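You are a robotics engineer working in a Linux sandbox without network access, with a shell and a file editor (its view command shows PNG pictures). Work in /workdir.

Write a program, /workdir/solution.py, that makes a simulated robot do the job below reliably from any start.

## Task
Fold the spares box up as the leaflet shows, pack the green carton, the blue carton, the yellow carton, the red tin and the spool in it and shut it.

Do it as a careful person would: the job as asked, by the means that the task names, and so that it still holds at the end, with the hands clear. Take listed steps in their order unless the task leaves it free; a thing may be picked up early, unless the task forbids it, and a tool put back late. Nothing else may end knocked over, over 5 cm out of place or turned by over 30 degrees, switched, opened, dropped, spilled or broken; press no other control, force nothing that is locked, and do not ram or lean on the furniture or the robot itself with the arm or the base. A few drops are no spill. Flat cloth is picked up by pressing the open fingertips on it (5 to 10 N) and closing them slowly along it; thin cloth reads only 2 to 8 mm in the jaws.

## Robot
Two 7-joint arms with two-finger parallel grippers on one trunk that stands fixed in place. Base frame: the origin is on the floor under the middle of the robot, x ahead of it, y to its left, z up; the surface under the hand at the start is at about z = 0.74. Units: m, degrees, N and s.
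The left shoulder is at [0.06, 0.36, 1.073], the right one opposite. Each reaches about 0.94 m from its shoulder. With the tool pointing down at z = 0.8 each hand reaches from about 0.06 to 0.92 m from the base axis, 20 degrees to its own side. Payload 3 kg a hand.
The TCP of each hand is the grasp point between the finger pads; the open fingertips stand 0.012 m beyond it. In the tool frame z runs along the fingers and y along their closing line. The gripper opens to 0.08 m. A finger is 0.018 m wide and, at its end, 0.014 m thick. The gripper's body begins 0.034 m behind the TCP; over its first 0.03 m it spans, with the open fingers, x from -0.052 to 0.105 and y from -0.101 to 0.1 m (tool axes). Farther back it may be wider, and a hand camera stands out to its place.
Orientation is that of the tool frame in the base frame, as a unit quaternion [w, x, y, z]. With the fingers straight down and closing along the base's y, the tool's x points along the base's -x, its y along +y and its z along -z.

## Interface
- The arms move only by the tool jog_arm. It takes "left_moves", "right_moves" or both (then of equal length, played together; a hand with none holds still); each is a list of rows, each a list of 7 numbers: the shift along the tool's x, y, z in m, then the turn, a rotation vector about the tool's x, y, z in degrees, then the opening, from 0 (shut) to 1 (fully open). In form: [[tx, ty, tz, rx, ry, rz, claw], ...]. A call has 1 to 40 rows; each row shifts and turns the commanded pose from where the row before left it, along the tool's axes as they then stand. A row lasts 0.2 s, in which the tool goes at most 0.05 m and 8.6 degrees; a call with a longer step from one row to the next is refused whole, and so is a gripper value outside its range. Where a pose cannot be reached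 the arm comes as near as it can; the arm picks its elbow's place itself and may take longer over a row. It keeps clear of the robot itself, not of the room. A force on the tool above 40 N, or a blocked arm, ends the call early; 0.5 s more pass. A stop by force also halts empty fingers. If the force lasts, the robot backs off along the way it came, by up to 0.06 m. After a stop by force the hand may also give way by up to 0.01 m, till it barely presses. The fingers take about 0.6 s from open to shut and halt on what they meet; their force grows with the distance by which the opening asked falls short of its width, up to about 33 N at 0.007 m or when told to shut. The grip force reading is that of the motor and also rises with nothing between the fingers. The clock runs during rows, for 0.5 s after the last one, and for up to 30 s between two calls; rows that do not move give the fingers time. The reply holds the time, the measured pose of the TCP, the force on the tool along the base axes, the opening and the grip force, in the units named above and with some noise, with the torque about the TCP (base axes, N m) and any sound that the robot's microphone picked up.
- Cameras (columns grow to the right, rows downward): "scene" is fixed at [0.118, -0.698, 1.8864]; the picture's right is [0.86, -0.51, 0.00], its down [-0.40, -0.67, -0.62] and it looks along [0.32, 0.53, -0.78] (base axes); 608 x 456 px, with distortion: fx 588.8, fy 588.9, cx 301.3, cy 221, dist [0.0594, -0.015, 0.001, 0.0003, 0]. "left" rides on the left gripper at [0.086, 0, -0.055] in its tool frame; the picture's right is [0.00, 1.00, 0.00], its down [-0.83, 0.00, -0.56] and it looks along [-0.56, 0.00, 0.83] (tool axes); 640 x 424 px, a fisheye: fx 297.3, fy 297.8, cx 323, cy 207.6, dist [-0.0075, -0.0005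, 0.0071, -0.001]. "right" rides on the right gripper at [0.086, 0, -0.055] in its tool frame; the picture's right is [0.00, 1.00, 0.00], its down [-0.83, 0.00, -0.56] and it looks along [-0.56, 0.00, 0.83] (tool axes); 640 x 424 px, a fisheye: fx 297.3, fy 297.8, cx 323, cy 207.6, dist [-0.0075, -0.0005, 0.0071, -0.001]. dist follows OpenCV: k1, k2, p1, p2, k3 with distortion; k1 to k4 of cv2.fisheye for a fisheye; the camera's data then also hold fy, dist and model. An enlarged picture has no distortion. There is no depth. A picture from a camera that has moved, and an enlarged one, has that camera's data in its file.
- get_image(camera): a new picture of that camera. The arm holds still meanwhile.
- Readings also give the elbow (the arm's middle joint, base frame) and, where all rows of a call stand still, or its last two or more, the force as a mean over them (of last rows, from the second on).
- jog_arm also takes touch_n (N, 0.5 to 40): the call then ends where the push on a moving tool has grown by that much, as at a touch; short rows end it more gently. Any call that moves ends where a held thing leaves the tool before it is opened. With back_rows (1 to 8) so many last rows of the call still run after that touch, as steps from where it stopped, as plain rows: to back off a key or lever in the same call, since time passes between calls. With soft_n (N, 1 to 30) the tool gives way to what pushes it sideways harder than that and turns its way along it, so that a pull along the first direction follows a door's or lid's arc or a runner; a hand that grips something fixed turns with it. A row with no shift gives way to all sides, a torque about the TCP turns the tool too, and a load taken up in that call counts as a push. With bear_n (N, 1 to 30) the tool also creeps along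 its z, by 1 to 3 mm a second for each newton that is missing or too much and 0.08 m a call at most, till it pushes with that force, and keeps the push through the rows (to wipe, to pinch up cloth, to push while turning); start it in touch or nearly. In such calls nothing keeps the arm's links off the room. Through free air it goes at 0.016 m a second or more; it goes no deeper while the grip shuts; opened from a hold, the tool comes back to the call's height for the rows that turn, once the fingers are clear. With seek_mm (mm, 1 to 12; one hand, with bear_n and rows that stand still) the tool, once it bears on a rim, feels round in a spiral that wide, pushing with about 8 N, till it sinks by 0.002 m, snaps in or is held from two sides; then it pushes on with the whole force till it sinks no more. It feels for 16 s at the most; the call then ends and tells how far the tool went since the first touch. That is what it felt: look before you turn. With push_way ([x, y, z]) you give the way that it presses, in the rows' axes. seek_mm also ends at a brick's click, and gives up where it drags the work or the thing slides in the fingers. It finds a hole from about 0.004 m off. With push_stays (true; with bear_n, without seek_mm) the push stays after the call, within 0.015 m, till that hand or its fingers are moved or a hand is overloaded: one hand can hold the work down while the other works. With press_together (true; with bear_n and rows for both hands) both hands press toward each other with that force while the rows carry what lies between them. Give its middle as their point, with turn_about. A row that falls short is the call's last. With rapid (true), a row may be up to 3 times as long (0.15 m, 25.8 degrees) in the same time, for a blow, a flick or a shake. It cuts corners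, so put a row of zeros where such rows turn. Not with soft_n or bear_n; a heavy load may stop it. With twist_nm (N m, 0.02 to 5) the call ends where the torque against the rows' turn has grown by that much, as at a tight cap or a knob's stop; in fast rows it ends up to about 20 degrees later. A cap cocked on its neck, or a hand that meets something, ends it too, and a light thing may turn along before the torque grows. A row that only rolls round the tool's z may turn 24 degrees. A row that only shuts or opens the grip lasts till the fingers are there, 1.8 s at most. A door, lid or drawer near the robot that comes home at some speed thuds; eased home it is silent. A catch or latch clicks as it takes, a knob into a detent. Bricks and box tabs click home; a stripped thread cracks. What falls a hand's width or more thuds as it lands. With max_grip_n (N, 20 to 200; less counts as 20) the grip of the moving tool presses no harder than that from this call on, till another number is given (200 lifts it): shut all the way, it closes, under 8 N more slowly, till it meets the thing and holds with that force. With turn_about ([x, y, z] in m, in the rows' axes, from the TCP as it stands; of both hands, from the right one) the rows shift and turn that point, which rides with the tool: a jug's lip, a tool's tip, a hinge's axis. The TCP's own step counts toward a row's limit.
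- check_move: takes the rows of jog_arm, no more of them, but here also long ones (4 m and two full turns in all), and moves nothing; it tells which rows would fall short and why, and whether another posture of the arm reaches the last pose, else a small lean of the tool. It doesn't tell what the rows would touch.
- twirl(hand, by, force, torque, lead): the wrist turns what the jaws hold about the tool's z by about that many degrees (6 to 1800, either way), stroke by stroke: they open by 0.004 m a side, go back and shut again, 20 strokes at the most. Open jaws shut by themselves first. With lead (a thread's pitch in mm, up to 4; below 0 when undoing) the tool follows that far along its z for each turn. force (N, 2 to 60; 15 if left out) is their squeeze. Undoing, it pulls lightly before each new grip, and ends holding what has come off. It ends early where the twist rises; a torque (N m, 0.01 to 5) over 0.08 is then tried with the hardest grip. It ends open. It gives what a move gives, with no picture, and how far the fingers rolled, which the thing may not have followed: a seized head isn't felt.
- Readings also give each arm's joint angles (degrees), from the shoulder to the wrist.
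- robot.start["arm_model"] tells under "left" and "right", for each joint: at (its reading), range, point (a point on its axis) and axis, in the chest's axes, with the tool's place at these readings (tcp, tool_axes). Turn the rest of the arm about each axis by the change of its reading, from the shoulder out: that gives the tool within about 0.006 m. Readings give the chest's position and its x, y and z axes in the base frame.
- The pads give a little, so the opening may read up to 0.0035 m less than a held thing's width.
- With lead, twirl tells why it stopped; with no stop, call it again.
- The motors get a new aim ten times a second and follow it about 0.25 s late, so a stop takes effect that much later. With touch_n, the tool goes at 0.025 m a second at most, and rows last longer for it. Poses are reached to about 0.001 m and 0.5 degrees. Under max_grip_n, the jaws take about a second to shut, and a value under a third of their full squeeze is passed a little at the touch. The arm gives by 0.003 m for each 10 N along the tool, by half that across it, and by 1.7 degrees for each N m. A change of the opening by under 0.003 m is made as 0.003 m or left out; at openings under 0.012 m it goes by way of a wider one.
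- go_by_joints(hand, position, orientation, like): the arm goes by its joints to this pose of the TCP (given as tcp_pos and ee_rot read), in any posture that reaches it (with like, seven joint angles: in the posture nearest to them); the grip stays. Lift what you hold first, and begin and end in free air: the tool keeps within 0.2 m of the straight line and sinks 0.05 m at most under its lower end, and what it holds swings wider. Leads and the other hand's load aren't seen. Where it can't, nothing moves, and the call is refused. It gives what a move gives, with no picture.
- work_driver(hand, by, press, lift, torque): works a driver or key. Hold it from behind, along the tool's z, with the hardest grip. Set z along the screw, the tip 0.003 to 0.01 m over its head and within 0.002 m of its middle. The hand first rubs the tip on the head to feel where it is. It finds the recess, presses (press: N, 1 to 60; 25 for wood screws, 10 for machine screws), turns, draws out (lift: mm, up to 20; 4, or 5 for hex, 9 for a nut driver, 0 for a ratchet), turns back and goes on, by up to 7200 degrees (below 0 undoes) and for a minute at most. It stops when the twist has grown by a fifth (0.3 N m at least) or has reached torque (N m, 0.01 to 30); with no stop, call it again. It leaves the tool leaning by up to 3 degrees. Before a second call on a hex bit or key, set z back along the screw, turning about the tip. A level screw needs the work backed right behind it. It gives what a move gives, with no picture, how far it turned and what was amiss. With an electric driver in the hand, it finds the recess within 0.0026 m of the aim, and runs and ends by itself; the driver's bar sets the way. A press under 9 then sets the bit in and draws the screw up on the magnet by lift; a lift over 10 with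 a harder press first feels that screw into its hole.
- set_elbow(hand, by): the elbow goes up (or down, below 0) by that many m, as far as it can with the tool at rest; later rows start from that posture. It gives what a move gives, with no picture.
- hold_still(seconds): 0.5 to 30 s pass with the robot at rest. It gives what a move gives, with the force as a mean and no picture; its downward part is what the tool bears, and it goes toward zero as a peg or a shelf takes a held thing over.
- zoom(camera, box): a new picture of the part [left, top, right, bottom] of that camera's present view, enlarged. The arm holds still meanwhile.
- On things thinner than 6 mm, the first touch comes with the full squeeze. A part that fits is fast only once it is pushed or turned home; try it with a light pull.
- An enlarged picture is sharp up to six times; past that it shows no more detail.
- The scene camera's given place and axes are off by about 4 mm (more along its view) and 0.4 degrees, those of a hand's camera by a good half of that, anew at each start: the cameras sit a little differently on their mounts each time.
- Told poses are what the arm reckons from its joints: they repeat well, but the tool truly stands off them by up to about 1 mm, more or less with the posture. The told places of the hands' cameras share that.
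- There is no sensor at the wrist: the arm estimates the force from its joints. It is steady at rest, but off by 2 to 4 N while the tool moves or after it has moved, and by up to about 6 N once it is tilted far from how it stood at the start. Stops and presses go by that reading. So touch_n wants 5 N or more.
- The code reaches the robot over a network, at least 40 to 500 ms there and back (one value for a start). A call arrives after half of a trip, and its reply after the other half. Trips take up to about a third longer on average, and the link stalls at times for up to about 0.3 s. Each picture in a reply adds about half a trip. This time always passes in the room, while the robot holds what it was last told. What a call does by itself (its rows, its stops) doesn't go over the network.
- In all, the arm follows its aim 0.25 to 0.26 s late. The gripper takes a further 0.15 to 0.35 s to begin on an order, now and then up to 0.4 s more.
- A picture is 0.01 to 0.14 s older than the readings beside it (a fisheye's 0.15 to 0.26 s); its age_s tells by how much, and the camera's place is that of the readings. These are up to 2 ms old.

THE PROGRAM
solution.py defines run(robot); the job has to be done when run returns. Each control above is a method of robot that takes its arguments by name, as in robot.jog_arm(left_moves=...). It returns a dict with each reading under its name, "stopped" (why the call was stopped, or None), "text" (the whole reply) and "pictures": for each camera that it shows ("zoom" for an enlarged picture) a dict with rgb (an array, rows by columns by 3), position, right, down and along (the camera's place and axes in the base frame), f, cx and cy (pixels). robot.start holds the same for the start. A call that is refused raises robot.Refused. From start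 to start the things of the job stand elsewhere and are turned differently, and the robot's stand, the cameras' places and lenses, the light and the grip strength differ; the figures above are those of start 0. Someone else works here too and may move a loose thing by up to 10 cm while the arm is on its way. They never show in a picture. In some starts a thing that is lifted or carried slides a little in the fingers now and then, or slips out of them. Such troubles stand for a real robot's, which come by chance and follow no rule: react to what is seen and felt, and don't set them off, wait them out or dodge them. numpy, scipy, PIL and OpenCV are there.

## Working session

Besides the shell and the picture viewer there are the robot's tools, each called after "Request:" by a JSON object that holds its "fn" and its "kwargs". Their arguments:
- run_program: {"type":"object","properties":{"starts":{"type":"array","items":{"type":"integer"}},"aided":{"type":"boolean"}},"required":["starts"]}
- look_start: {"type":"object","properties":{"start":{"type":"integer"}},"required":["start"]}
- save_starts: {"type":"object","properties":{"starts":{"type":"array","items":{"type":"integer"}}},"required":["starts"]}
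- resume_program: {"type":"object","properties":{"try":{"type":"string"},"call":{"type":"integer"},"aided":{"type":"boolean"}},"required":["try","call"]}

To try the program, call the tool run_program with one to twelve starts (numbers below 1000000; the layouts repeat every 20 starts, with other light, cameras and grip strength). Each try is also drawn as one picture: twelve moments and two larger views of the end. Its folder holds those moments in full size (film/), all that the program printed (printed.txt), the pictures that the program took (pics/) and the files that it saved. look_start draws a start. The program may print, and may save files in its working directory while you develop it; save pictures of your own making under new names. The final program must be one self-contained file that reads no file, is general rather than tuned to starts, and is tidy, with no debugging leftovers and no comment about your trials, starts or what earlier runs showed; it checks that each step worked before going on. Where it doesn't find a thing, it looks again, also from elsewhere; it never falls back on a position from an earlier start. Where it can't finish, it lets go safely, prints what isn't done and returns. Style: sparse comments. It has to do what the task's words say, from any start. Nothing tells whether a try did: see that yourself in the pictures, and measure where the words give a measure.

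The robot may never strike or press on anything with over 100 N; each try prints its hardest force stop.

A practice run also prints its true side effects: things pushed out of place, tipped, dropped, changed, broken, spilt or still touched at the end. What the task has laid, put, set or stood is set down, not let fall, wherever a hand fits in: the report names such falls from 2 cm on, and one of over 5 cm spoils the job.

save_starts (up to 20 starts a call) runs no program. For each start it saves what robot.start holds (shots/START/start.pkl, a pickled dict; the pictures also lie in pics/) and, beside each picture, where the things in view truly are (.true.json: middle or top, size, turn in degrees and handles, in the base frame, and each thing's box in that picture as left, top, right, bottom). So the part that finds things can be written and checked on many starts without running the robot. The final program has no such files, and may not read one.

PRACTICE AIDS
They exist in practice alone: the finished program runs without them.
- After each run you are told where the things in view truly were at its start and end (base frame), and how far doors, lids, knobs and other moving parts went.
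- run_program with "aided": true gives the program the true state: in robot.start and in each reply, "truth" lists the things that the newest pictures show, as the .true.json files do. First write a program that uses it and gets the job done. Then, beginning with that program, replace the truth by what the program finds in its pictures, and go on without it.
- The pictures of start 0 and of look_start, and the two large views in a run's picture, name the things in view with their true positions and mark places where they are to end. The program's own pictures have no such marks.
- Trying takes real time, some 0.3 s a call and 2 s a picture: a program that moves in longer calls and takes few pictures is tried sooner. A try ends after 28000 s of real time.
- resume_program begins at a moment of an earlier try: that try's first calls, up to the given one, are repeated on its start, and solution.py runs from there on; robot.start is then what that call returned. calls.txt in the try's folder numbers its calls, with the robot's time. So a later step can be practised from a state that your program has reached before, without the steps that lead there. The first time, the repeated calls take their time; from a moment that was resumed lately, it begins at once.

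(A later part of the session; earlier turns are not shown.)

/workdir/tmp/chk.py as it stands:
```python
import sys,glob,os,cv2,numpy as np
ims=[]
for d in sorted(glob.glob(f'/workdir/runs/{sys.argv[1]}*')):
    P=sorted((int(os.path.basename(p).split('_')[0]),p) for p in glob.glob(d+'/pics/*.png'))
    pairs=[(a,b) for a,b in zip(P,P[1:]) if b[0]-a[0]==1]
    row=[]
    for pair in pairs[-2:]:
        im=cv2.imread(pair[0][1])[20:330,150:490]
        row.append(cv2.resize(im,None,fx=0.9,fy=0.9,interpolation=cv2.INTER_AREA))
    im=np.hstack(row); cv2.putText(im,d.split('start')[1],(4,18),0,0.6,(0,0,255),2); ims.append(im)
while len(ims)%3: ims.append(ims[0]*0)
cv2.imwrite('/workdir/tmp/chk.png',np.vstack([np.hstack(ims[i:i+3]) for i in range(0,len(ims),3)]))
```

View /workdir/tmp/chk.png

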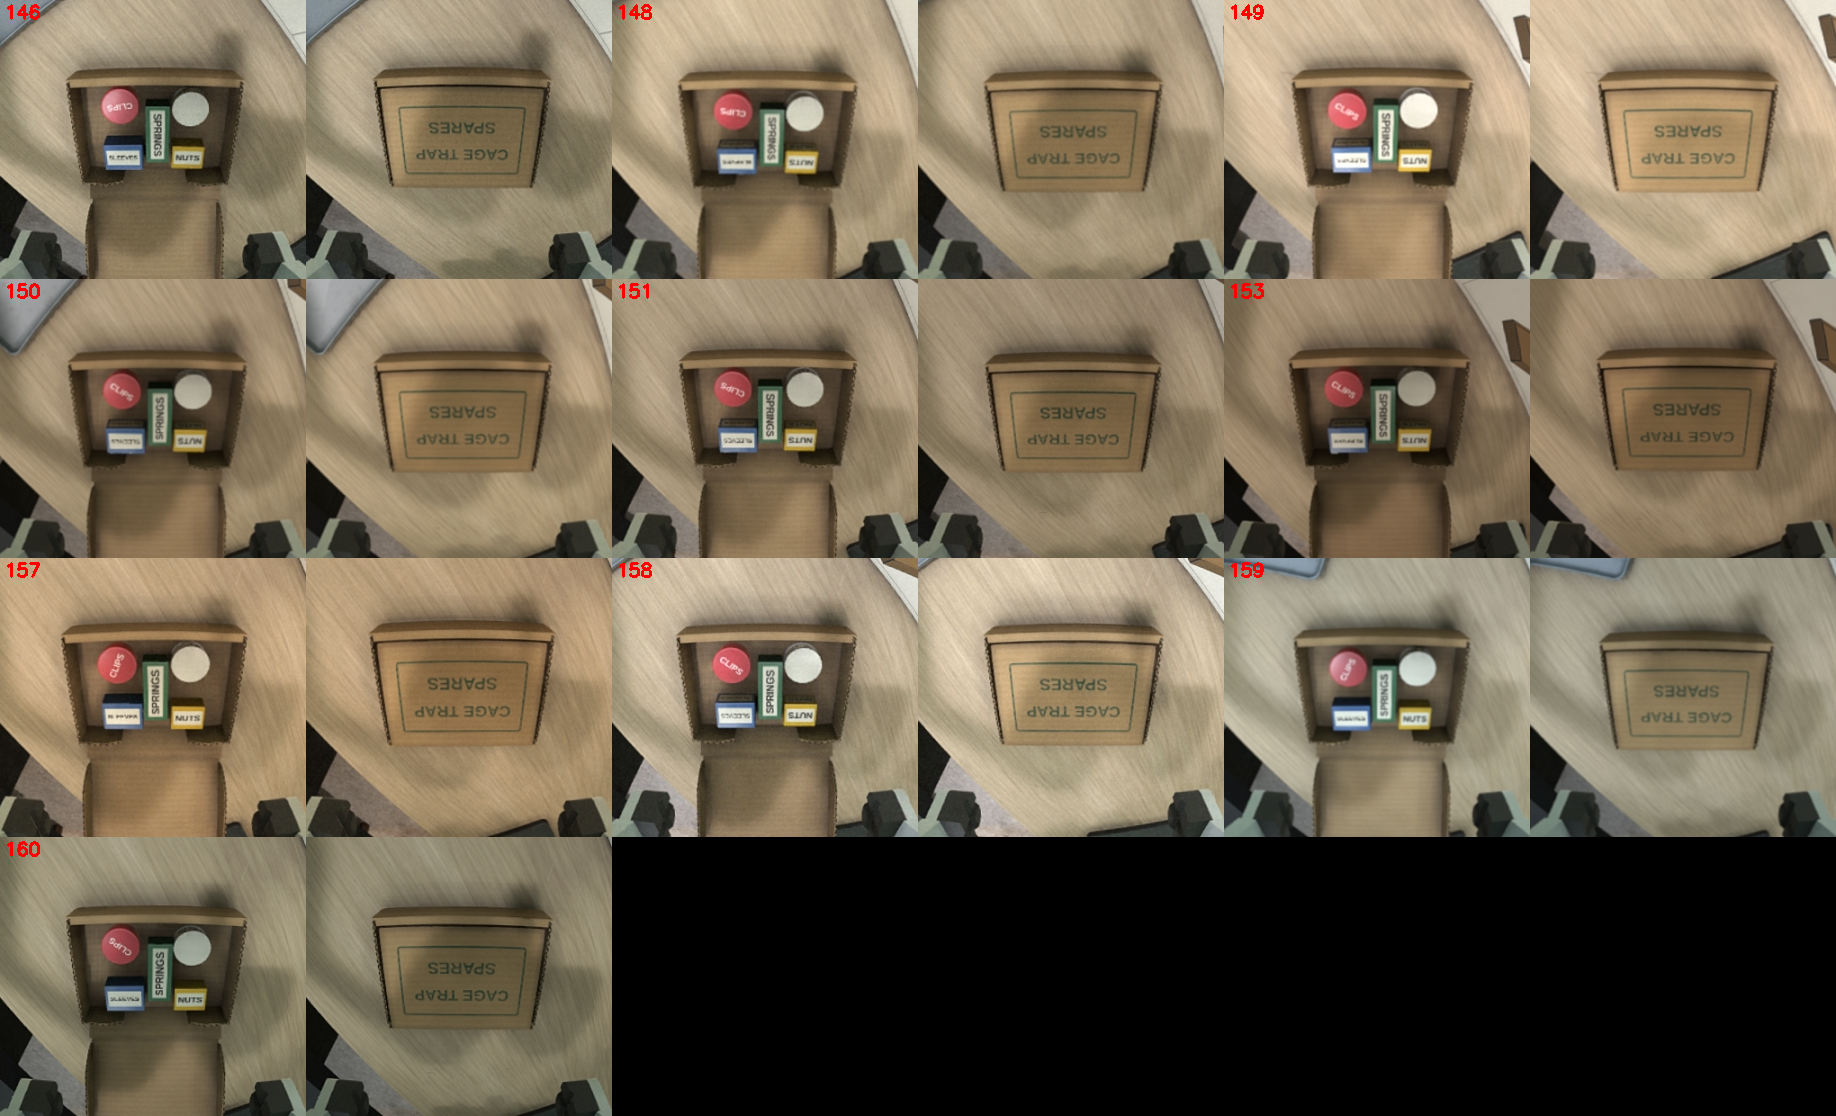

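Request:
{"fn": "run_program", "kwargs": {"starts": [161,163,164,165,167,172,174,175,180,182]}}

```text
start 161: the program ran to its end; ended at 1575 s after 782 calls; force stops 0; side effects: none; picture: runs/116_start161/film.png
truly, at the start (base frame, m): spares box middle [0.69, -0.07, 0.741], turned -178.0 degrees; green carton middle [0.586, 0.39, 0.757], turned 21.0 degrees; spares box inside top [0.69, -0.072, 0.743], turned -178.0 degrees; blue carton middle [0.615, 0.315, 0.757], turned 21.0 degrees; yellow carton middle [0.642, 0.245, 0.756], turned 21.0 degrees; red tin middle [0.635, -0.52, 0.755], turned -149.0 degrees; spool middle [0.583, -0.434, 0.756], turned -149.0 degrees; spares box right front ear middle [0.573, 0.018, 0.741], turned to -0.0 degrees (shut 90.0, open 0.0); grey spares tray middle [0.613, 0.32, 0.747], turned 21.0 degrees; spares box right lid wing middle [0.594, -0.254, 0.741], turned to 0.0 degrees (shut 90.0, open 0.0); spares box inner wall middle [0.684, 0.07, 0.741], turned to -0.0 degrees (shut 90.0, open 0.0); spares box wall top middle [0.685, 0.045, 0.741], turned to -0.0 degrees (shut 90.0, open 0.0); spares box lid middle [0.697, -0.247, 0.741], turned to -0.0 degrees (shut 90.0, open 0.0); spares box right back ear middle [0.581, -0.165, 0.741], turned to 0.0 degrees (shut 90.0, open 0.0); spares box lid flap middle [0.7, -0.328, 0.741], turned to 0.0 degrees (shut 90.0, open 0.0); spares box front wall middle [0.686, 0.02, 0.741], turned to -0.0 degrees (shut 90.0, open 0.0)
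truly, at the end (base frame, m): spares box inside top [0.673, -0.004, 0.743], turned 146.0 degrees; black spares tray middle [0.604, -0.479, 0.747], turned -146.0 degrees; grey spares tray middle [0.613, 0.32, 0.747], turned 21.0 degrees
truly, parts that move: spares box right front ear turns from 90 (shut) to 0 (open) degrees: -0 at the start, -28.5 to 158 on the way, 89.5 at the end; spares box right lid wing turns from 90 (shut) to 0 (open) degrees: 0 at the start, -0.2 to 167.9 on the way, 90 at the end; spares box inner wall turns from 90 (shut) to 0 (open) degrees: -0 at the start, -0 to 109.1 on the way, 91.6 at the end; spares box wall top turns from 90 (shut) to 0 (open) degrees: -0 at the start, -0.3 to 98 on the way, 87.5 at the end; spares box lid turns from 90 (shut) to 0 (open) degrees: -0 at the start, -0.1 to 95.3 on the way, 95.3 at the end; spares box right back ear turns from 90 (shut) to 0 (open) degrees: 0 at the start, -28.4 to 158.5 on the way, 89.5 at the end; spares box lid flap turns from 90 (shut) to 0 (open) degrees: 0 at the start, 0 to 113.2 on the way, 84.2 at the end; spares box front wall turns from 90 (shut) to 0 (open) degrees: -0 at the start, -0 to 91 on the way, 89.3 at the end

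start 163: the program ran to its end; ended at 1164 s after 711 calls; force stops 1, the hardest at 40 N; side effects: none; picture: runs/116_start163/film.png
truly, at the start (base frame, m): spares box middle [0.635, 0.059, 0.741], turned 173.0 degrees; green carton middle [0.817, 0.425, 0.757], turned -73.0 degrees; spares box inside top [0.634, 0.057, 0.743], turned 173.0 degrees; blue carton middle [0.74, 0.402, 0.757], turned -73.0 degrees; yellow carton middle [0.669, 0.38, 0.756], turned -73.0 degrees; red tin middle [0.641, -0.362, 0.755], turned -73.0 degrees; spool middle [0.545, -0.391, 0.756], turned -73.0 degrees; spares box right lid wing middle [0.511, -0.106, 0.741], turned to 0.0 degrees (shut 90.0, open 0.0); spares box lid middle [0.613, -0.116, 0.741], turned to -0.0 degrees (shut 90.0, open 0.0); spares box lid flap middle [0.603, -0.196, 0.741], turned to 0.0 degrees (shut 90.0, open 0.0); spares box right back ear middle [0.512, -0.017, 0.741], turned to 0.0 degrees (shut 90.0, open 0.0); spares box back wall middle [0.624, -0.031, 0.741], turned to -0.0 degrees (shut 90.0, open 0.0); spares box left lid wing middle [0.715, -0.131, 0.741], turned to 0.0 degrees (shut 90.0, open 0.0); spares box right side middle [0.522, 0.073, 0.741], turned to 0.0 degrees (shut 90.0, open 0.0); spares box left back ear middle [0.736, -0.044, 0.741], turned to 0.0 degrees (shut 90.0, open 0.0); black spares tray middle [0.593, -0.377, 0.747], turned -73.0 degrees
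truly, at the end (base frame, m): spares box middle [0.671, 0.035, 0.741], turned 143.0 degrees; spares box inside top [0.67, 0.033, 0.743], turned 143.0 degrees; black spares tray middle [0.593, -0.377, 0.747], turned -73.0 degrees; grey spares tray middle [0.745, 0.403, 0.747], turned -73.0 degrees
truly, parts that move: spares box right lid wing turns from 90 (shut) to 0 (open) degrees: 0 at the start, 0 to 164 on the way, 87.5 at the end; spares box lid turns from 90 (shut) to 0 (open) degrees: -0 at the start, -0.2 to 95.4 on the way, 95.4 at the end; spares box lid flap turns from 90 (shut) to 0 (open) degrees: 0 at the start, 0 to 109.3 on the way, 84.1 at the end; spares box right back ear turns from 90 (shut) to 0 (open) degrees: 0 at the start, -27.2 to 160.1 on the way, 89.4 at the end; spares box back wall turns from 90 (shut) to 0 (open) degrees: -0 at the start, -0.3 to 90.6 on the way, 87.2 at the end; spares box left lid wing turns from 90 (shut) to 0 (open) degrees: 0 at the start, 0 to 168.8 on the way, 89.5 at the end; spares box right side turns from 90 (shut) to 0 (open) degrees: 0 at the start, 0 to 145.9 on the way, 89.6 at the end; spares box left back ear turns from 90 (shut) to 0 (open) degrees: 0 at the start, -27.6 to 157.4 on the way, 89.4 at the end

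start 164: the program ran to its end; ended at 1198 s after 712 calls; force stops 4, the hardest at 40 N; side effects: none; picture: runs/116_start164/film.png
truly, at the start (base frame, m): spares box middle [0.5, 0.117, 0.741], turned 24.0 degrees; green carton middle [0.682, 0.458, 0.757], turned -101.0 degrees; spares box inside top [0.499, 0.118, 0.743], turned 24.0 degrees; blue carton middle [0.604, 0.473, 0.757], turned -101.0 degrees; yellow carton middle [0.53, 0.486, 0.756], turned -101.0 degrees; red tin middle [0.571, -0.208, 0.755], turned -57.0 degrees; spool middle [0.487, -0.263, 0.756], turned -57.0 degrees; spares box right lid wing middle [0.521, 0.322, 0.741], turned to 0.0 degrees (shut 90.0, open 0.0); grey spares tray middle [0.608, 0.472, 0.747], turned -101.0 degrees; spares box lid flap middle [0.395, 0.352, 0.741], turned to 0.0 degrees (shut 90.0, open 0.0); spares box right back ear middle [0.566, 0.245, 0.741], turned to 0.0 degrees (shut 90.0, open 0.0); spares box lid middle [0.428, 0.278, 0.741], turned to -0.0 degrees (shut 90.0, open 0.0); spares box back wall middle [0.463, 0.2, 0.741], turned to -0.0 degrees (shut 90.0, open 0.0); spares box inner wall middle [0.557, -0.011, 0.741], turned to -0.0 degrees (shut 90.0, open 0.0); spares box right side middle [0.603, 0.163, 0.741], turned to 0.0 degrees (shut 90.0, open 0.0); black spares tray middle [0.529, -0.235, 0.747], turned -57.0 degrees
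truly, at the end (base frame, m): grey spares tray middle [0.608, 0.472, 0.747], turned -101.0 degrees; black spares tray middle [0.529, -0.235, 0.747], turned -57.0 degrees; green cloth middle [0.743, -0.512, 0.759], its own corners [[0.841, -0.592, 0.741], [0.751, -0.453, 0.744], [0.785, -0.421, 0.758], [0.611, -0.614, 0.741]], 31% lying open; spares box left side middle [0.503, -0.061, 0.763], turned to 89.7 degrees (shut 90.0, open 0.0)
truly, parts that move: spares box right lid wing turns from 90 (shut) to 0 (open) degrees: 0 at the start, 0 to 165.7 on the way, 88.1 at the end; spares box lid flap turns from 90 (shut) to 0 (open) degrees: 0 at the start, 0 to 108.9 on the way, 83.8 at the end; spares box right back ear turns from 90 (shut) to 0 (open) degrees: 0 at the start, -27.2 to 159 on the way, 89.5 at the end; spares box lid turns from 90 (shut) to 0 (open) degrees: -0 at the start, -0.1 to 95.7 on the way, 95.7 at the end; spares box back wall turns from 90 (shut) to 0 (open) degrees: -0 at the start, -0.2 to 90.6 on the way, 87.2 at the end; spares box inner wall turns from 90 (shut) to 0 (open) degrees: -0 at the start, -0 to 108.7 on the way, 91.4 at the end; spares box right side turns from 90 (shut) to 0 (open) degrees: 0 at the start, 0 to 145.9 on the way, 89.7 at the end; spares box left lid wing turns from 90 (shut) to 0 (open) degrees: 0 at the start, 0 to 166.5 on the way, 88.7 at the end

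start 165: the program ran to its end; ended at 1280 s after 801 calls; force stops 0; side effects: none; picture: runs/116_start165/film.png
truly, at the start (base frame, m): spares box middle [0.562, 0.105, 0.741], turned -176.0 degrees; green carton middle [0.45, 0.51, 0.757], turned 46.0 degrees; spares box inside top [0.562, 0.104, 0.743], turned -176.0 degrees; blue carton middle [0.508, 0.455, 0.757], turned 46.0 degrees; yellow carton middle [0.563, 0.403, 0.756], turned 46.0 degrees; red tin middle [0.621, -0.268, 0.755], turned -67.0 degrees; spool middle [0.529, -0.307, 0.756], turned -67.0 degrees; grey spares tray middle [0.505, 0.458, 0.747], turned 46.0 degrees; spares box right front ear middle [0.442, 0.189, 0.741], turned to -0.0 degrees (shut 90.0, open 0.0); spares box inner wall middle [0.551, 0.245, 0.741], turned to -0.0 degrees (shut 90.0, open 0.0); spares box wall top middle [0.553, 0.221, 0.741], turned to -0.0 degrees (shut 90.0, open 0.0); spares box front wall middle [0.555, 0.196, 0.741], turned to -0.0 degrees (shut 90.0, open 0.0); spares box right lid wing middle [0.473, -0.081, 0.741], turned to 0.0 degrees (shut 90.0, open 0.0); spares box right back ear middle [0.457, 0.007, 0.741], turned to 0.0 degrees (shut 90.0, open 0.0); spares box right side middle [0.449, 0.097, 0.741], turned to 0.0 degrees (shut 90.0, open 0.0); spares box lid middle [0.576, -0.07, 0.741], turned to -0.0 degrees (shut 90.0, open 0.0)
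truly, at the end (base frame, m): spares box inside top [0.555, 0.111, 0.743], turned 154.0 degrees; grey spares tray middle [0.505, 0.458, 0.747], turned 46.0 degrees; black spares tray middle [0.575, -0.288, 0.747], turned -67.0 degrees; spares box right side middle [0.473, 0.153, 0.763], turned to 89.6 degrees (shut 90.0, open 0.0); spares box wall top middle [0.584, 0.172, 0.785], turned to 90.4 degrees (shut 90.0, open 0.0); spares box front wall middle [0.586, 0.175, 0.763], turned to 89.3 degrees (shut 90.0, open 0.0); spares box inner wall middle [0.583, 0.168, 0.763], turned to 88.6 degrees (shut 90.0, open 0.0); spares box lid flap middle [0.581, 0.164, 0.762], turned to 84.3 degrees (shut 90.0, open 0.0); spares box lid middle [0.552, 0.106, 0.782], turned to 95.2 degrees (shut 90.0, open 0.0); green cloth middle [0.742, -0.562, 0.759], its own corners [[0.84, -0.643, 0.741], [0.751, -0.503, 0.744], [0.785, -0.471, 0.758], [0.61, -0.664, 0.741]], 31% lying open
truly, parts that move: spares box right front ear turns from 90 (shut) to 0 (open) degrees: -0 at the start, -27.9 to 159 on the way, 89.5 at the end; spares box inner wall turns from 90 (shut) to 0 (open) degrees: -0 at the start, -0 to 108.4 on the way, 88.6 at the end; spares box wall top turns from 90 (shut) to 0 (open) degrees: -0 at the start, -0.3 to 98.6 on the way, 90.4 at the end; spares box front wall turns from 90 (shut) to 0 (open) degrees: -0 at the start, -0 to 91.2 on the way, 89.3 at the end; spares box right lid wing turns from 90 (shut) to 0 (open) degrees: 0 at the start, 0 to 162.3 on the way, 87.5 at the end; spares box right back ear turns from 90 (shut) to 0 (open) degrees: 0 at the start, -27.9 to 156.1 on the way, 89.4 at the end; spares box right side turns from 90 (shut) to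 0 (open) degrees: 0 at the start, 0 to 146.5 on the way, 89.6 at the end; spares box lid turns from 90 (shut) to 0 (open) degrees: -0 at the start, -0 to 95.2 on the way, 95.2 at the end
pack: stopped in row 3 (left hand): the held thing left the tool; the commanded pose is now the measured one

start 167: the program ran to its end; ended at 1590 s after 854 calls; force stops 1, the hardest at 40 N; side effects: none; picture: runs/116_start167/film.png
truly, at the start (base frame, m): spares box middle [0.625, 0.047, 0.741], turned 169.0 degrees; green carton middle [0.748, 0.356, 0.757], turned -142.0 degrees; spares box inside top [0.625, 0.046, 0.743], turned 169.0 degrees; blue carton middle [0.699, 0.419, 0.757], turned -142.0 degrees; yellow carton middle [0.653, 0.479, 0.756], turned -142.0 degrees; red tin middle [0.571, -0.362, 0.755], turned 109.0 degrees; spool middle [0.666, -0.33, 0.756], turned 109.0 degrees; spares box right front ear middle [0.531, 0.159, 0.741], turned to -0.0 degrees (shut 90.0, open 0.0); spares box inner wall middle [0.651, 0.185, 0.741], turned to -0.0 degrees (shut 90.0, open 0.0); spares box wall top middle [0.646, 0.161, 0.741], turned to -0.0 degrees (shut 90.0, open 0.0); spares box front wall middle [0.642, 0.137, 0.741], turned to -0.0 degrees (shut 90.0, open 0.0); grey spares tray middle [0.702, 0.415, 0.747], turned -142.0 degrees; spares box right side middle [0.514, 0.068, 0.741], turned to 0.0 degrees (shut 90.0, open 0.0); spares box right lid wing middle [0.491, -0.11, 0.741], turned to 0.0 degrees (shut 90.0, open 0.0); spares box right back ear middle [0.498, -0.02, 0.741], turned to 0.0 degrees (shut 90.0, open 0.0); spares box lid middle [0.593, -0.126, 0.741], turned to -0.0 degrees (shut 90.0, open 0.0)
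truly, at the end (base frame, m): spares box inside top [0.657, 0.053, 0.743], turned 146.0 degrees; black spares tray middle [0.618, -0.346, 0.747], turned 109.0 degrees; grey spares tray middle [0.702, 0.415, 0.747], turned -142.0 degrees; spares box right side middle [0.582, 0.106, 0.763], turned to 89.6 degrees (shut 90.0, open 0.0); spares box right lid wing middle [0.582, 0.1, 0.766], turned to 87.7 degrees (shut 90.0, open 0.0)
truly, parts that move: spares box right front ear turns from 90 (shut) to 0 (open) degrees: -0 at the start, -23.3 to 161.3 on the way, 89.5 at the end; spares box inner wall turns from 90 (shut) to 0 (open) degrees: -0 at the start, -0 to 109.4 on the way, 94.6 at the end; spares box wall top turns from 90 (shut) to 0 (open) degrees: -0 at the start, -0.3 to 97.9 on the way, 84.4 at the end; spares box front wall turns from 90 (shut) to 0 (open) degrees: -0 at the start, -0.1 to 90.4 on the way, 89.3 at the end; spares box right side turns from 90 (shut) to 0 (open) degrees: 0 at the start, 0 to 144.4 on the way, 89.6 at the end; spares box right lid wing turns from 90 (shut) to 0 (open) degrees: 0 at the start, 0 to 163.4 on the way, 87.7 at the end; spares box right back ear turns from 90 (shut) to 0 (open) degrees: 0 at the start, -23.2 to 159.6 on the way, 89.4 at the end; spares box lid turns from 90 (shut) to 0 (open) degrees: -0 at the start, -0 to 95.2 on the way, 95.2 at the end
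pack: stopped in row 15 (right hand): the held thing left the tool; the commanded pose is now the measured one

start 172: the program ran to its end; ended at 1304 s after 712 calls; force stops 0; side effects: none; picture: runs/116_start172/film.png
truly, at the start (base frame, m): spares box middle [0.567, 0.047, 0.741], turned 158.0 degrees; green carton middle [0.601, 0.489, 0.757], turned 21.0 degrees; spares box inside top [0.567, 0.046, 0.743], turned 158.0 degrees; blue carton middle [0.63, 0.415, 0.757], turned 21.0 degrees; yellow carton middle [0.656, 0.344, 0.756], turned 21.0 degrees; red tin middle [0.444, -0.305, 0.755], turned -6.0 degrees; spool middle [0.435, -0.405, 0.756], turned -6.0 degrees; spares box right front ear middle [0.497, 0.175, 0.741], turned to -0.0 degrees (shut 90.0, open 0.0); spares box lid middle [0.502, -0.117, 0.741], turned to -0.0 degrees (shut 90.0, open 0.0); spares box lid flap middle [0.472, -0.192, 0.741], turned to 0.0 degrees (shut 90.0, open 0.0); spares box left lid wing middle [0.596, -0.157, 0.741], turned to 0.0 degrees (shut 90.0, open 0.0); spares box inner wall middle [0.619, 0.177, 0.741], turned to -0.0 degrees (shut 90.0, open 0.0); spares box back wall middle [0.533, -0.037, 0.741], turned to -0.0 degrees (shut 90.0, open 0.0); spares box wall top middle [0.61, 0.155, 0.741], turned to -0.0 degrees (shut 90.0, open 0.0); spares box right lid wing middle [0.405, -0.081, 0.741], turned to 0.0 degrees (shut 90.0, open 0.0); spares box front wall middle [0.601, 0.131, 0.741], turned to -0.0 degrees (shut 90.0, open 0.0)
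truly, at the end (base frame, m): spares box inside top [0.483, 0.182, 0.743], turned 167.0 degrees; black spares tray middle [0.44, -0.355, 0.747], turned -6.0 degrees; spares box wall top middle [0.498, 0.248, 0.785], turned to 87.3 degrees (shut 90.0, open 0.0); spares box front wall middle [0.499, 0.251, 0.763], turned to 89.3 degrees (shut 90.0, open 0.0); spares box inner wall middle [0.497, 0.245, 0.764], turned to 91.8 degrees (shut 90.0, open 0.0); spares box lid flap middle [0.496, 0.24, 0.762], turned to 84.1 degrees (shut 90.0, open 0.0); grey spares tray middle [0.628, 0.419, 0.747], turned 21.0 degrees; spares box right side middle [0.394, 0.204, 0.763], turned to 89.6 degrees (shut 90.0, open 0.0); spares box right lid wing middle [0.397, 0.198, 0.765], turned to 89.4 degrees (shut 90.0, open 0.0); spares box lid middle [0.482, 0.177, 0.782], turned to 95.3 degrees (shut 90.0, open 0.0); spares box left side middle [0.573, 0.164, 0.763], turned to 89.6 degrees (shut 90.0, open 0.0); spares box back wall middle [0.468, 0.115, 0.763], turned to 87.2 degrees (shut 90.0, open 0.0); green cloth middle [0.743, -0.612, 0.759], its own corners [[0.841, -0.692, 0.741], [0.751, -0.553, 0.744], [0.785, -0.521, 0.758], [0.611, -0.714, 0.741]], 31% lying open
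truly, parts that move: spares box right front ear turns from 90 (shut) to 0 (open) degrees: -0 at the start, -28.3 to 157.4 on the way, 89.5 at the end; spares box lid turns from 90 (shut) to 0 (open) degrees: -0 at the start, -0.1 to 95.3 on the way, 95.3 at the end; spares box lid flap turns from 90 (shut) to 0 (open) degrees: 0 at the start, 0 to 114.1 on the way, 84.1 at the end; spares box left lid wing turns from 90 (shut) to 0 (open) degrees: 0 at the start, 0 to 166.6 on the way, 89.1 at the end; spares box inner wall turns from 90 (shut) to 0 (open) degrees: -0 at the start, -0 to 108.6 on the way, 91.8 at the end; spares box back wall turns from 90 (shut) to 0 (open) degrees: -0 at the start, -0.2 to 90.6 on the way, 87.2 at the end; spares box wall top turns from 90 (shut) to 0 (open) degrees: -0 at the start, -0.3 to 97.4 on the way, 87.3 at the end; spares box right lid wing turns from 90 (shut) to 0 (open) degrees: 0 at the start, 0 to 166.5 on the way, 89.4 at the end

start 174: the program ran to its end; ended at 1262 s after 768 calls; force stops 1, the hardest at 40 N; side effects: none; picture: runs/116_start174/film.png
truly, at the start (base frame, m): spares box middle [0.552, 0.031, 0.741], turned -176.0 degrees; green carton middle [0.607, 0.334, 0.757], turned 175.0 degrees; spares box inside top [0.552, 0.029, 0.743], turned -176.0 degrees; blue carton middle [0.615, 0.414, 0.757], turned 175.0 degrees; yellow carton middle [0.621, 0.489, 0.756], turned 175.0 degrees; red tin middle [0.495, -0.45, 0.755], turned 170.0 degrees; spool middle [0.513, -0.351, 0.756], turned 170.0 degrees; spares box inner wall middle [0.542, 0.17, 0.741], turned to -0.0 degrees (shut 90.0, open 0.0); spares box back wall middle [0.559, -0.06, 0.741], turned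 to -0.0 degrees (shut 90.0, open 0.0); spares box lid middle [0.565, -0.145, 0.741], turned to -0.0 degrees (shut 90.0, open 0.0); spares box right back ear middle [0.446, -0.067, 0.741], turned to 0.0 degrees (shut 90.0, open 0.0); spares box wall top middle [0.544, 0.146, 0.741], turned to -0.0 degrees (shut 90.0, open 0.0); spares box right lid wing middle [0.462, -0.155, 0.741], turned to 0.0 degrees (shut 90.0, open 0.0); grey spares tray middle [0.614, 0.409, 0.747], turned 175.0 degrees; spares box right front ear middle [0.433, 0.115, 0.741], turned to -0.0 degrees (shut 90.0, open 0.0); spares box front wall middle [0.545, 0.121, 0.741], turned to -0.0 degrees (shut 90.0, open 0.0)
truly, at the end (base frame, m): spares box inside top [0.599, 0.113, 0.743], turned 149.0 degrees; black spares tray middle [0.506, -0.402, 0.747], turned 169.0 degrees; grey spares tray middle [0.614, 0.409, 0.747], turned 175.0 degrees; spares box right side middle [0.522, 0.161, 0.763], turned to 89.5 degrees (shut 90.0, open 0.0); spares box right lid wing middle [0.523, 0.155, 0.766], turned to 88.7 degrees (shut 90.0, open 0.0); spares box wall top middle [0.634, 0.171, 0.785], turned to 88.0 degrees (shut 90.0, open 0.0); spares box front wall middle [0.636, 0.174, 0.763], turned to 89.3 degrees (shut 90.0, open 0.0); spares box inner wall middle [0.632, 0.168, 0.764], turned to 91.0 degrees (shut 90.0, open 0.0); spares box lid flap middle [0.63, 0.164, 0.762], turned to 84.4 degrees (shut 90.0, open 0.0); spares box lid middle [0.597, 0.108, 0.782], turned to 95.1 degrees (shut 90.0, open 0.0)
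truly, parts that move: spares box inner wall turns from 90 (shut) to 0 (open) degrees: -0 at the start, -0 to 108.7 on the way, 91 at the end; spares box back wall turns from 90 (shut) to 0 (open) degrees: -0 at the start, -0.3 to 90.6 on the way, 87.2 at the end; spares box lid turns from 90 (shut) to 0 (open) degrees: -0 at the start, -0.1 to 95.1 on the way, 95.1 at the end; spares box right back ear turns from 90 (shut) to 0 (open) degrees: 0 at the start, -30.6 to 159.4 on the way, 89.4 at the end; spares box wall top turns from 90 (shut) to 0 (open) degrees: -0 at the start, -0.3 to 98.2 on the way, 88 at the end; spares box right lid wing turns from 90 (shut) to 0 (open) degrees: 0 at the start, 0 to 167.2 on the way, 88.7 at the end; spares box right front ear turns from 90 (shut) to 0 (open) degrees: -0 at the start, -30.7 to 156.4 on the way, 89.5 at the end; spares box front wall turns from 90 (shut) to 0 (open) degrees: -0 at the start, -0 to 91.2 on the way, 89.3 at the end

start 175: the program ran to its end; ended at 1345 s after 690 calls; force stops 1, the hardest at 40 N; side effects: none; picture: runs/116_start175/film.png
truly, at the start (base frame, m): spares box middle [0.591, 0.009, 0.741], turned 154.0 degrees; green carton middle [0.607, 0.412, 0.757], turned 93.0 degrees; spares box inside top [0.591, 0.007, 0.743], turned 154.0 degrees; blue carton middle [0.687, 0.417, 0.757], turned 93.0 degrees; yellow carton middle [0.762, 0.42, 0.756], turned 93.0 degrees; red tin middle [0.498, -0.405, 0.755], turned 95.0 degrees; spool middle [0.598, -0.396, 0.756], turned 95.0 degrees; spares box left lid wing middle [0.606, -0.197, 0.741], turned to 0.0 degrees (shut 90.0, open 0.0); spares box left back ear middle [0.654, -0.122, 0.741],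 turned to 0.0 degrees (shut 90.0, open 0.0); grey spares tray middle [0.682, 0.416, 0.747], turned 93.0 degrees; spares box right front ear middle [0.53, 0.141, 0.741], turned to -0.0 degrees (shut 90.0, open 0.0); spares box lid middle [0.514, -0.15, 0.741], turned to -0.0 degrees (shut 90.0, open 0.0); spares box inner wall middle [0.653, 0.135, 0.741], turned to -0.0 degrees (shut 90.0, open 0.0); spares box lid flap middle [0.479, -0.223, 0.741], turned to 0.0 degrees (shut 90.0, open 0.0); spares box back wall middle [0.552, -0.073, 0.741], turned to -0.0 degrees (shut 90.0, open 0.0); spares box wall top middle [0.642, 0.113, 0.741], turned to -0.0 degrees (shut 90.0, open 0.0)
truly, at the end (base frame, m): spares box inside top [0.617, 0.021, 0.743], turned 146.0 degrees; black spares tray middle [0.548, -0.4, 0.747], turned 95.0 degrees; grey spares tray middle [0.682, 0.416, 0.747], turned 93.0 degrees; spares box right side middle [0.542, 0.075, 0.763], turned to 89.7 degrees (shut 90.0, open 0.0)
truly, parts that move: spares box left lid wing turns from 90 (shut) to 0 (open) degrees: 0 at the start, 0 to 166.4 on the way, 89.3 at the end; spares box left back ear turns from 90 (shut) to 0 (open) degrees: 0 at the start, -26.5 to 157 on the way, 89.4 at the end; spares box right front ear turns from 90 (shut) to 0 (open) degrees: -0 at the start, -27.9 to 157.3 on the way, 89.5 at the end; spares box lid turns from 90 (shut) to 0 (open) degrees: -0 at the start, -0.5 to 95.5 on the way, 95.5 at the end; spares box inner wall turns from 90 (shut) to 0 (open) degrees: -0 at the start, -0 to 109 on the way, 88.5 at the end; spares box lid flap turns from 90 (shut) to 0 (open) degrees: 0 at the start, 0 to 105.4 on the way, 83.9 at the end; spares box back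 wall turns from 90 (shut) to 0 (open) degrees: -0 at the start, -0.2 to 90.6 on the way, 87.2 at the end; spares box wall top turns from 90 (shut) to 0 (open) degrees: -0 at the start, -0.3 to 98.5 on the way, 90.6 at the end

start 180: the program ran to its end; ended at 1283 s after 794 calls; force stops 0; side effects: none; picture: runs/116_start180/film.png
truly, at the start (base frame, m): spares box middle [0.517, 0.03, 0.741], turned 162.0 degrees; green carton middle [0.551, 0.456, 0.757], turned 53.0 degrees; spares box inside top [0.517, 0.028, 0.743], turned 162.0 degrees; blue carton middle [0.615, 0.408, 0.757], turned 53.0 degrees; yellow carton middle [0.675, 0.363, 0.756], turned 53.0 degrees; red tin middle [0.447, -0.359, 0.755], turned 88.0 degrees; spool middle [0.547, -0.362, 0.756], turned 88.0 degrees; spares box lid middle [0.462, -0.138, 0.741], turned to -0.0 degrees (shut 90.0, open 0.0); spares box left lid wing middle [0.56, -0.172, 0.741], turned to 0.0 degrees (shut 90.0, open 0.0); spares box lid flap middle [0.437, -0.215, 0.741], turned to 0.0 degrees (shut 90.0, open 0.0); spares box back wall middle [0.489, -0.056, 0.741], turned to -0.0 degrees (shut 90.0, open 0.0); spares box left back ear middle [0.597, -0.091, 0.741], turned to 0.0 degrees (shut 90.0, open 0.0); spares box right lid wing middle [0.364, -0.108, 0.741], turned to 0.0 degrees (shut 90.0, open 0.0); spares box right back ear middle [0.382, -0.021, 0.741], turned to 0.0 degrees (shut 90.0, open 0.0); black spares tray middle [0.497, -0.361, 0.747], turned 88.0 degrees; spares box left side middle [0.625, -0.005, 0.741], turned to 0.0 degrees (shut 90.0, open 0.0)
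truly, at the end (base frame, m): spares box inside top [0.564, 0.075, 0.743], turned 152.0 degrees; black spares tray middle [0.497, -0.361, 0.747], turned 88.0 degrees; grey spares tray middle [0.611, 0.411, 0.747], turned 53.0 degrees; spares box right side middle [0.484, 0.12, 0.763], turned to 89.6 degrees (shut 90.0, open 0.0); spares box wall top middle [0.596, 0.135, 0.785], turned to 90.0 degrees (shut 90.0, open 0.0); spares box front wall middle [0.597, 0.138, 0.763], turned to 89.3 degrees (shut 90.0, open 0.0); spares box inner wall middle [0.594, 0.132, 0.763], turned to 89.2 degrees (shut 90.0, open 0.0); spares box lid flap middle [0.592, 0.128, 0.761], turned to 84.0 degrees (shut 90.0, open 0.0); green cloth middle [0.743, -0.612, 0.759], its own corners [[0.841, -0.692, 0.741], [0.751, -0.553, 0.744], [0.785, -0.521, 0.758], [0.611, -0.714, 0.741]], 31% lying open; spares box lid middle [0.561, 0.071, 0.781], turned to 95.5 degrees (shut 90.0, open 0.0)
truly, parts that move: spares box lid turns from 90 (shut) to 0 (open) degrees: -0 at the start, -0 to 95.5 on the way, 95.5 at the end; spares box left lid wing turns from 90 (shut) to 0 (open) degrees: 0 at the start, 0 to 167.3 on the way, 89.3 at the end; spares box lid flap turns from 90 (shut) to 0 (open) degrees: 0 at the start, 0 to 104.1 on the way, 84 at the end; spares box back wall turns from 90 (shut) to 0 (open) degrees: -0 at the start, -0.3 to 90.6 on the way, 87.4 at the end; spares box left back ear turns from 90 (shut) to 0 (open) degrees: 0 at the start, -27.9 to 155.3 on the way, 89.3 at the end; spares box right lid wing turns from 90 (shut) to 0 (open) degrees: 0 at the start, 0 to 167.3 on the way, 89.6 at the end; spares box right back ear turns from 90 (shut) to 0 (open) degrees: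 0 at the start, -25.1 to 158.7 on the way, 89.3 at the end; spares box left side turns from 90 (shut) to 0 (open) degrees: 0 at the start, 0 to 146.6 on the way, 89.6 at the end
pack: the yellow carton was missed
pack: the yellow carton was missed

start 182: the program ran to its end; ended at 1302 s after 792 calls; force stops 1, the hardest at 40 N; side effects: none; picture: runs/116_start182/film.png
truly, at the start (base frame, m): spares box middle [0.486, 0.154, 0.741], turned 174.0 degrees; green carton middle [0.359, 0.45, 0.757], turned 86.0 degrees; spares box inside top [0.486, 0.152, 0.743], turned 174.0 degrees; blue carton middle [0.439, 0.445, 0.757], turned 86.0 degrees; yellow carton middle [0.514, 0.44, 0.756], turned 86.0 degrees; red tin middle [0.413, -0.313, 0.755], turned 170.0 degrees; spool middle [0.431, -0.214, 0.756], turned 170.0 degrees; grey spares tray middle [0.434, 0.445, 0.747], turned 86.0 degrees; spares box left lid wing middle [0.57, -0.035, 0.741], turned to 0.0 degrees (shut 90.0, open 0.0); spares box left back ear middle [0.589, 0.053, 0.741], turned to 0.0 degrees (shut 90.0, open 0.0); spares box lid middle [0.468, -0.022, 0.741], turned to -0.0 degrees (shut 90.0, open 0.0); spares box back wall middle [0.477, 0.064, 0.741], turned to -0.0 degrees (shut 90.0, open 0.0); spares box left side middle [0.599, 0.142, 0.741], turned to 0.0 degrees (shut 90.0, open 0.0); spares box inner wall middle [0.5, 0.293, 0.741], turned to -0.0 degrees (shut 90.0, open 0.0); spares box lid flap middle [0.46, -0.102, 0.741], turned to 0.0 degrees (shut 90.0, open 0.0); spares box leaflet middle [0.787, 0.196, 0.873], turned -80.0 degrees
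truly, at the end (base frame, m): spares box inside top [0.51, 0.169, 0.743], turned 155.0 degrees; grey spares tray middle [0.434, 0.445, 0.747], turned 86.0 degrees; black spares tray middle [0.422, -0.263, 0.747], turned 170.0 degrees; spares box wall top middle [0.539, 0.23, 0.784], turned to 90.8 degrees (shut 90.0, open 0.0); spares box right side middle [0.428, 0.209, 0.763], turned to 89.5 degrees (shut 90.0, open 0.0); spares box front wall middle [0.54, 0.233, 0.763], turned to 89.3 degrees (shut 90.0, open 0.0); spares box inner wall middle [0.537, 0.227, 0.763], turned to 88.3 degrees (shut 90.0, open 0.0); spares box lid flap middle [0.535, 0.223, 0.762], turned to 84.4 degrees (shut 90.0, open 0.0); spares box lid middle [0.508, 0.164, 0.782], turned to 95.1 degrees (shut 90.0, open 0.0); green cloth middle [0.692, -0.512, 0.759], its own corners [[0.79, -0.593, 0.741], [0.701, -0.453, 0.744], [0.735, -0.421, 0.758], [0.56, -0.614, 0.741]], 31% lying open; spares box back wall middle [0.481, 0.107, 0.763], turned to 87.2 degrees (shut 90.0, open 0.0); spares box left side middle [0.594, 0.132, 0.763], turned to 89.5 degrees (shut 90.0, open 0.0)
truly, parts that move: spares box left lid wing turns from 90 (shut) to 0 (open) degrees: 0 at the start, 0 to 166.6 on the way, 88.3 at the end; spares box left back ear turns from 90 (shut) to 0 (open) degrees: 0 at the start, -25.7 to 159.1 on the way, 89.4 at the end; spares box lid turns from 90 (shut) to 0 (open) degrees: -0 at the start, -0 to 95.1 on the way, 95.1 at the end; spares box back wall turns from 90 (shut) to 0 (open) degrees: -0 at the start, -0.1 to 90.6 on the way, 87.2 at the end; spares box left side turns from 90 (shut) to 0 (open) degrees: 0 at the start, 0 to 145.4 on the way, 89.5 at the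 end; spares box inner wall turns from 90 (shut) to 0 (open) degrees: -0 at the start, -0 to 108.8 on the way, 88.3 at the end; spares box lid flap turns from 90 (shut) to 0 (open) degrees: 0 at the start, 0 to 113.3 on the way, 84.4 at the end; spares box wall top turns from 90 (shut) to 0 (open) degrees: -0 at the start, -0.3 to 97.9 on the way, 90.8 at the end
```

```bash
cd /workdir; python3 tmp/chk.py 116_; for d in runs/116_*; do echo "$d: $(cat $d/printed.txt 2>/dev/null | tr '\n' '|')"; done; cmp solution.py old/final_v4.py && echo same
```

```text
runs/116_start161: 
runs/116_start163: 
runs/116_start164: 
runs/116_start165: pack: stopped in row 3 (left hand): the held thing left the tool; the commanded pose is now the measured one|
runs/116_start167: pack: stopped in row 15 (right hand): the held thing left the tool; the commanded pose is now the measured one|
runs/116_start172: 
runs/116_start174: 
runs/116_start175: 
runs/116_start180: pack: the yellow carton was missed|pack: the yellow carton was missed|
runs/116_start182: 
same
```

View /workdir/tmp/chk.png

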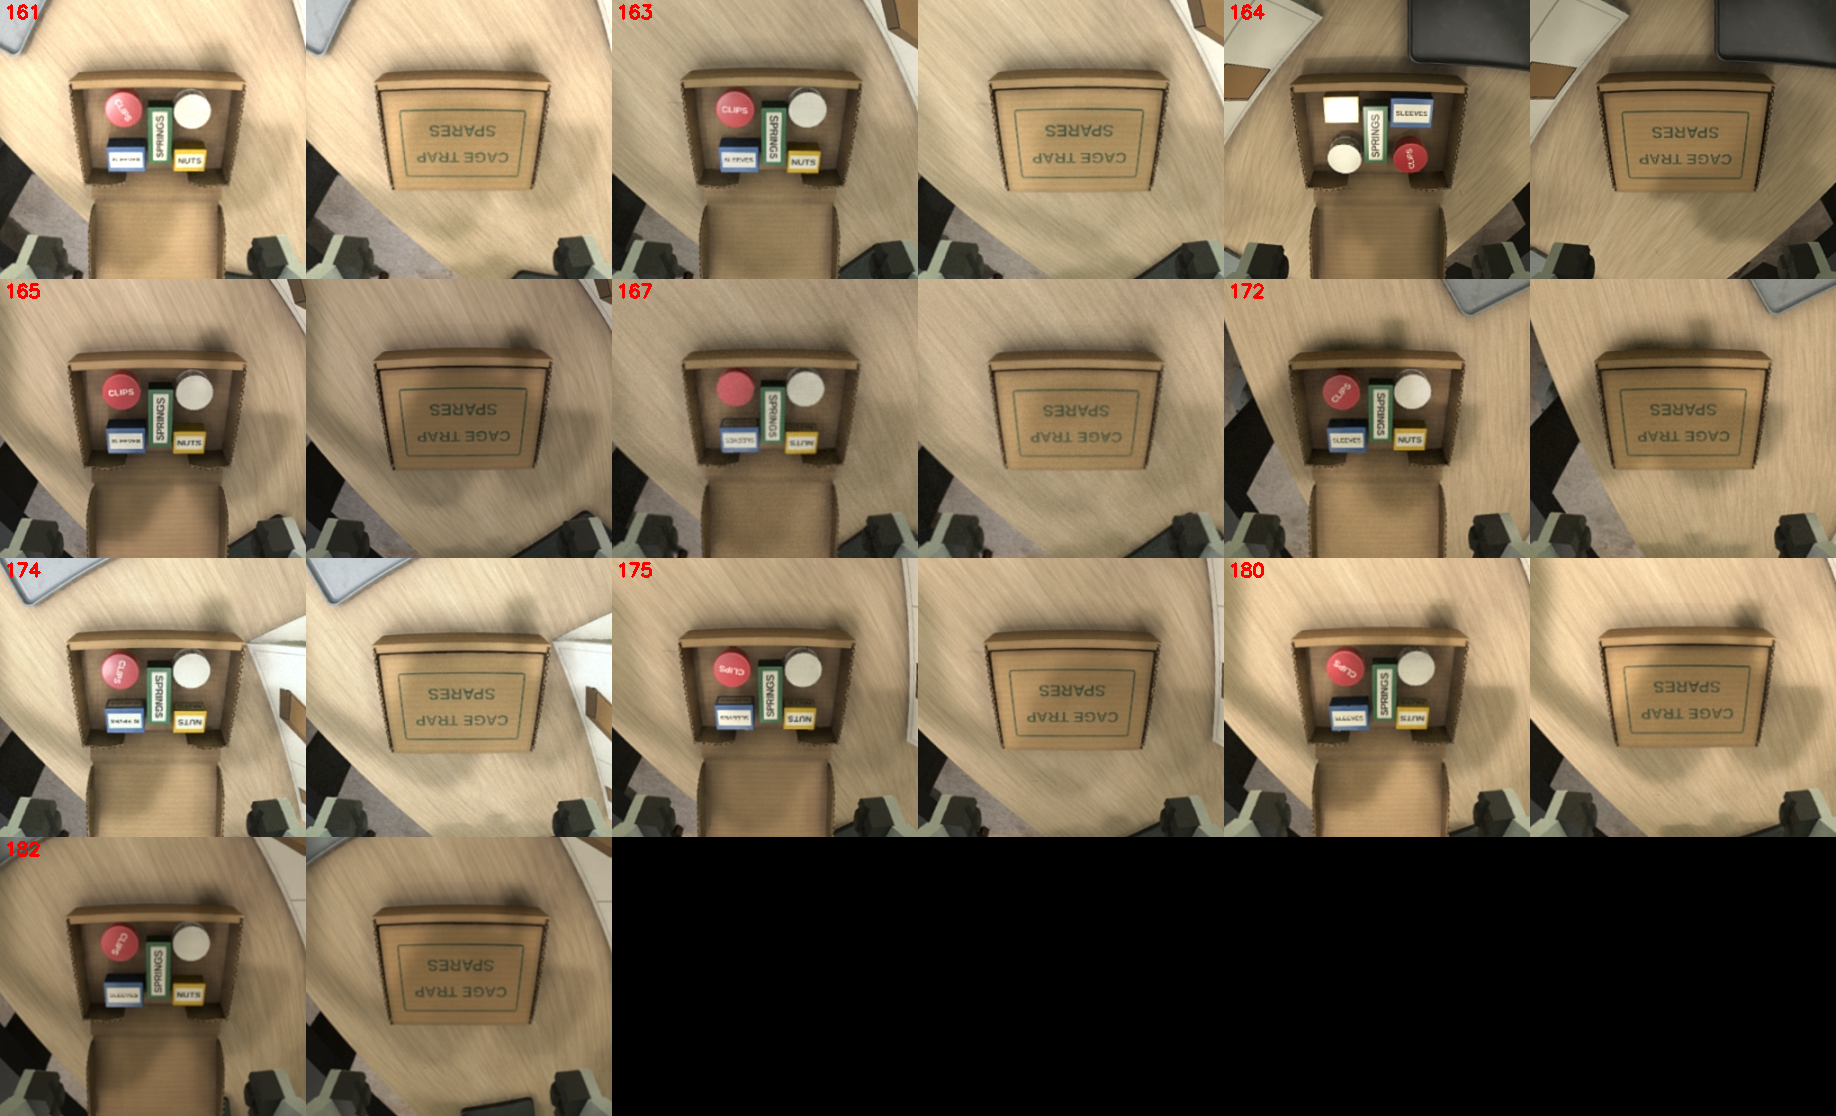

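```bash
cd /workdir && ls runs/116_start167; head -c 600 runs/116_start167/calls.txt; echo; for d in runs/115_* runs/116_*; do echo "$d clicks: $(grep -c click $d/calls.txt)"; done | head -3; echo; grep -n '#' solution.py; grep -n '^import\|^from\|print(' solution.py; grep -n 'open(\|pickle\|truth\|np.load\|imread\|imwrite' solution.py; python3 -m pyflakes solution.py 2>&1 | head
```

```text
calls.txt
film
film.png
pics
printed.txt
solution.py
1 1.7 s jog_arm
2 3.3 s jog_arm
3 4.4 s jog_arm
4 9.6 s go_by_joints
5 11.3 s jog_arm
6 12.7 s jog_arm
7 14.1 s jog_arm
8 15.3 s jog_arm
9 20.7 s go_by_joints
10 22.5 s jog_arm
11 23.9 s set_elbow
12 25.3 s set_elbow
13 26.9 s jog_arm
14 28.4 s set_elbow
15 29.8 s set_elbow
16 31.2 s jog_arm
17 31.4 s get_image
18 32.0 s get_image
19 33.8 s jog_arm
20 35.2 s jog_arm
21 36.5 s set_elbow
22 37.7 s set_elbow
23 39.1 s jog_arm
24 39.5 s get_image
25 40.0 s get_image
26 43.7 s jog_arm
27 45.1 s set_elbow
28 46.5 s set_elbow
29 48.4 s jog_arm
30 50.3 s jog_arm
31 51.5 s set_elbow
32 52.8 s set_elbow
runs/115_start146 clicks: 0
runs/115_start148 clicks: 0
runs/115_start149 clicks: 0

463:        # Steep panels are darker than flat ones; flat creases, slots and the cut faces of flat card are dark lines.
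591:    handicap = 13 * (name == 'flap')  # the raised flap's shadow looks much like the flat flap
722:# In packing order: name, size, colour counted from the table's, and place across the box.
788:        if self.round and (self.tumbled or self.colour != WHITE):  # lettering and the spool's waist are filled in
827:# For each stage the box's yaws, seen from the lid hand's shoulder, that keep the arms apart,
828:# and its outermost poses: hand, fingertip, heading, lean.
1064:                    return self.arms.press(*self.arms.pressing)  # a hard touch takes the other hand's push off
1241:        if curl < 28:  # a first, steep stroke breaks the creases
1251:        if curl > 70:  # a roll that has sprung open is drawn back over the ears
1331:        with suppress(Trouble):  # the pinch may jolt the holding hand
1351:        with suppress(Trouble):  # the other arm may be in the way of the last stretch
1535:            with suppress(Trouble):  # a view from short of that pose may do
7:from contextlib import suppress
9:import cv2
10:import numpy as np
11:from scipy import ndimage
12:from scipy.spatial.transform import Rotation
1666:                print(f'{what}: {trouble}')
1688:                print(f'slide the box: {trouble}')
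1749:                print(f'pack: {trouble}')
1775:        print(f'Not done: {trouble}. Still to do: {", ".join(job.to_do)}.')
python3.13: No module named pyflakes
```

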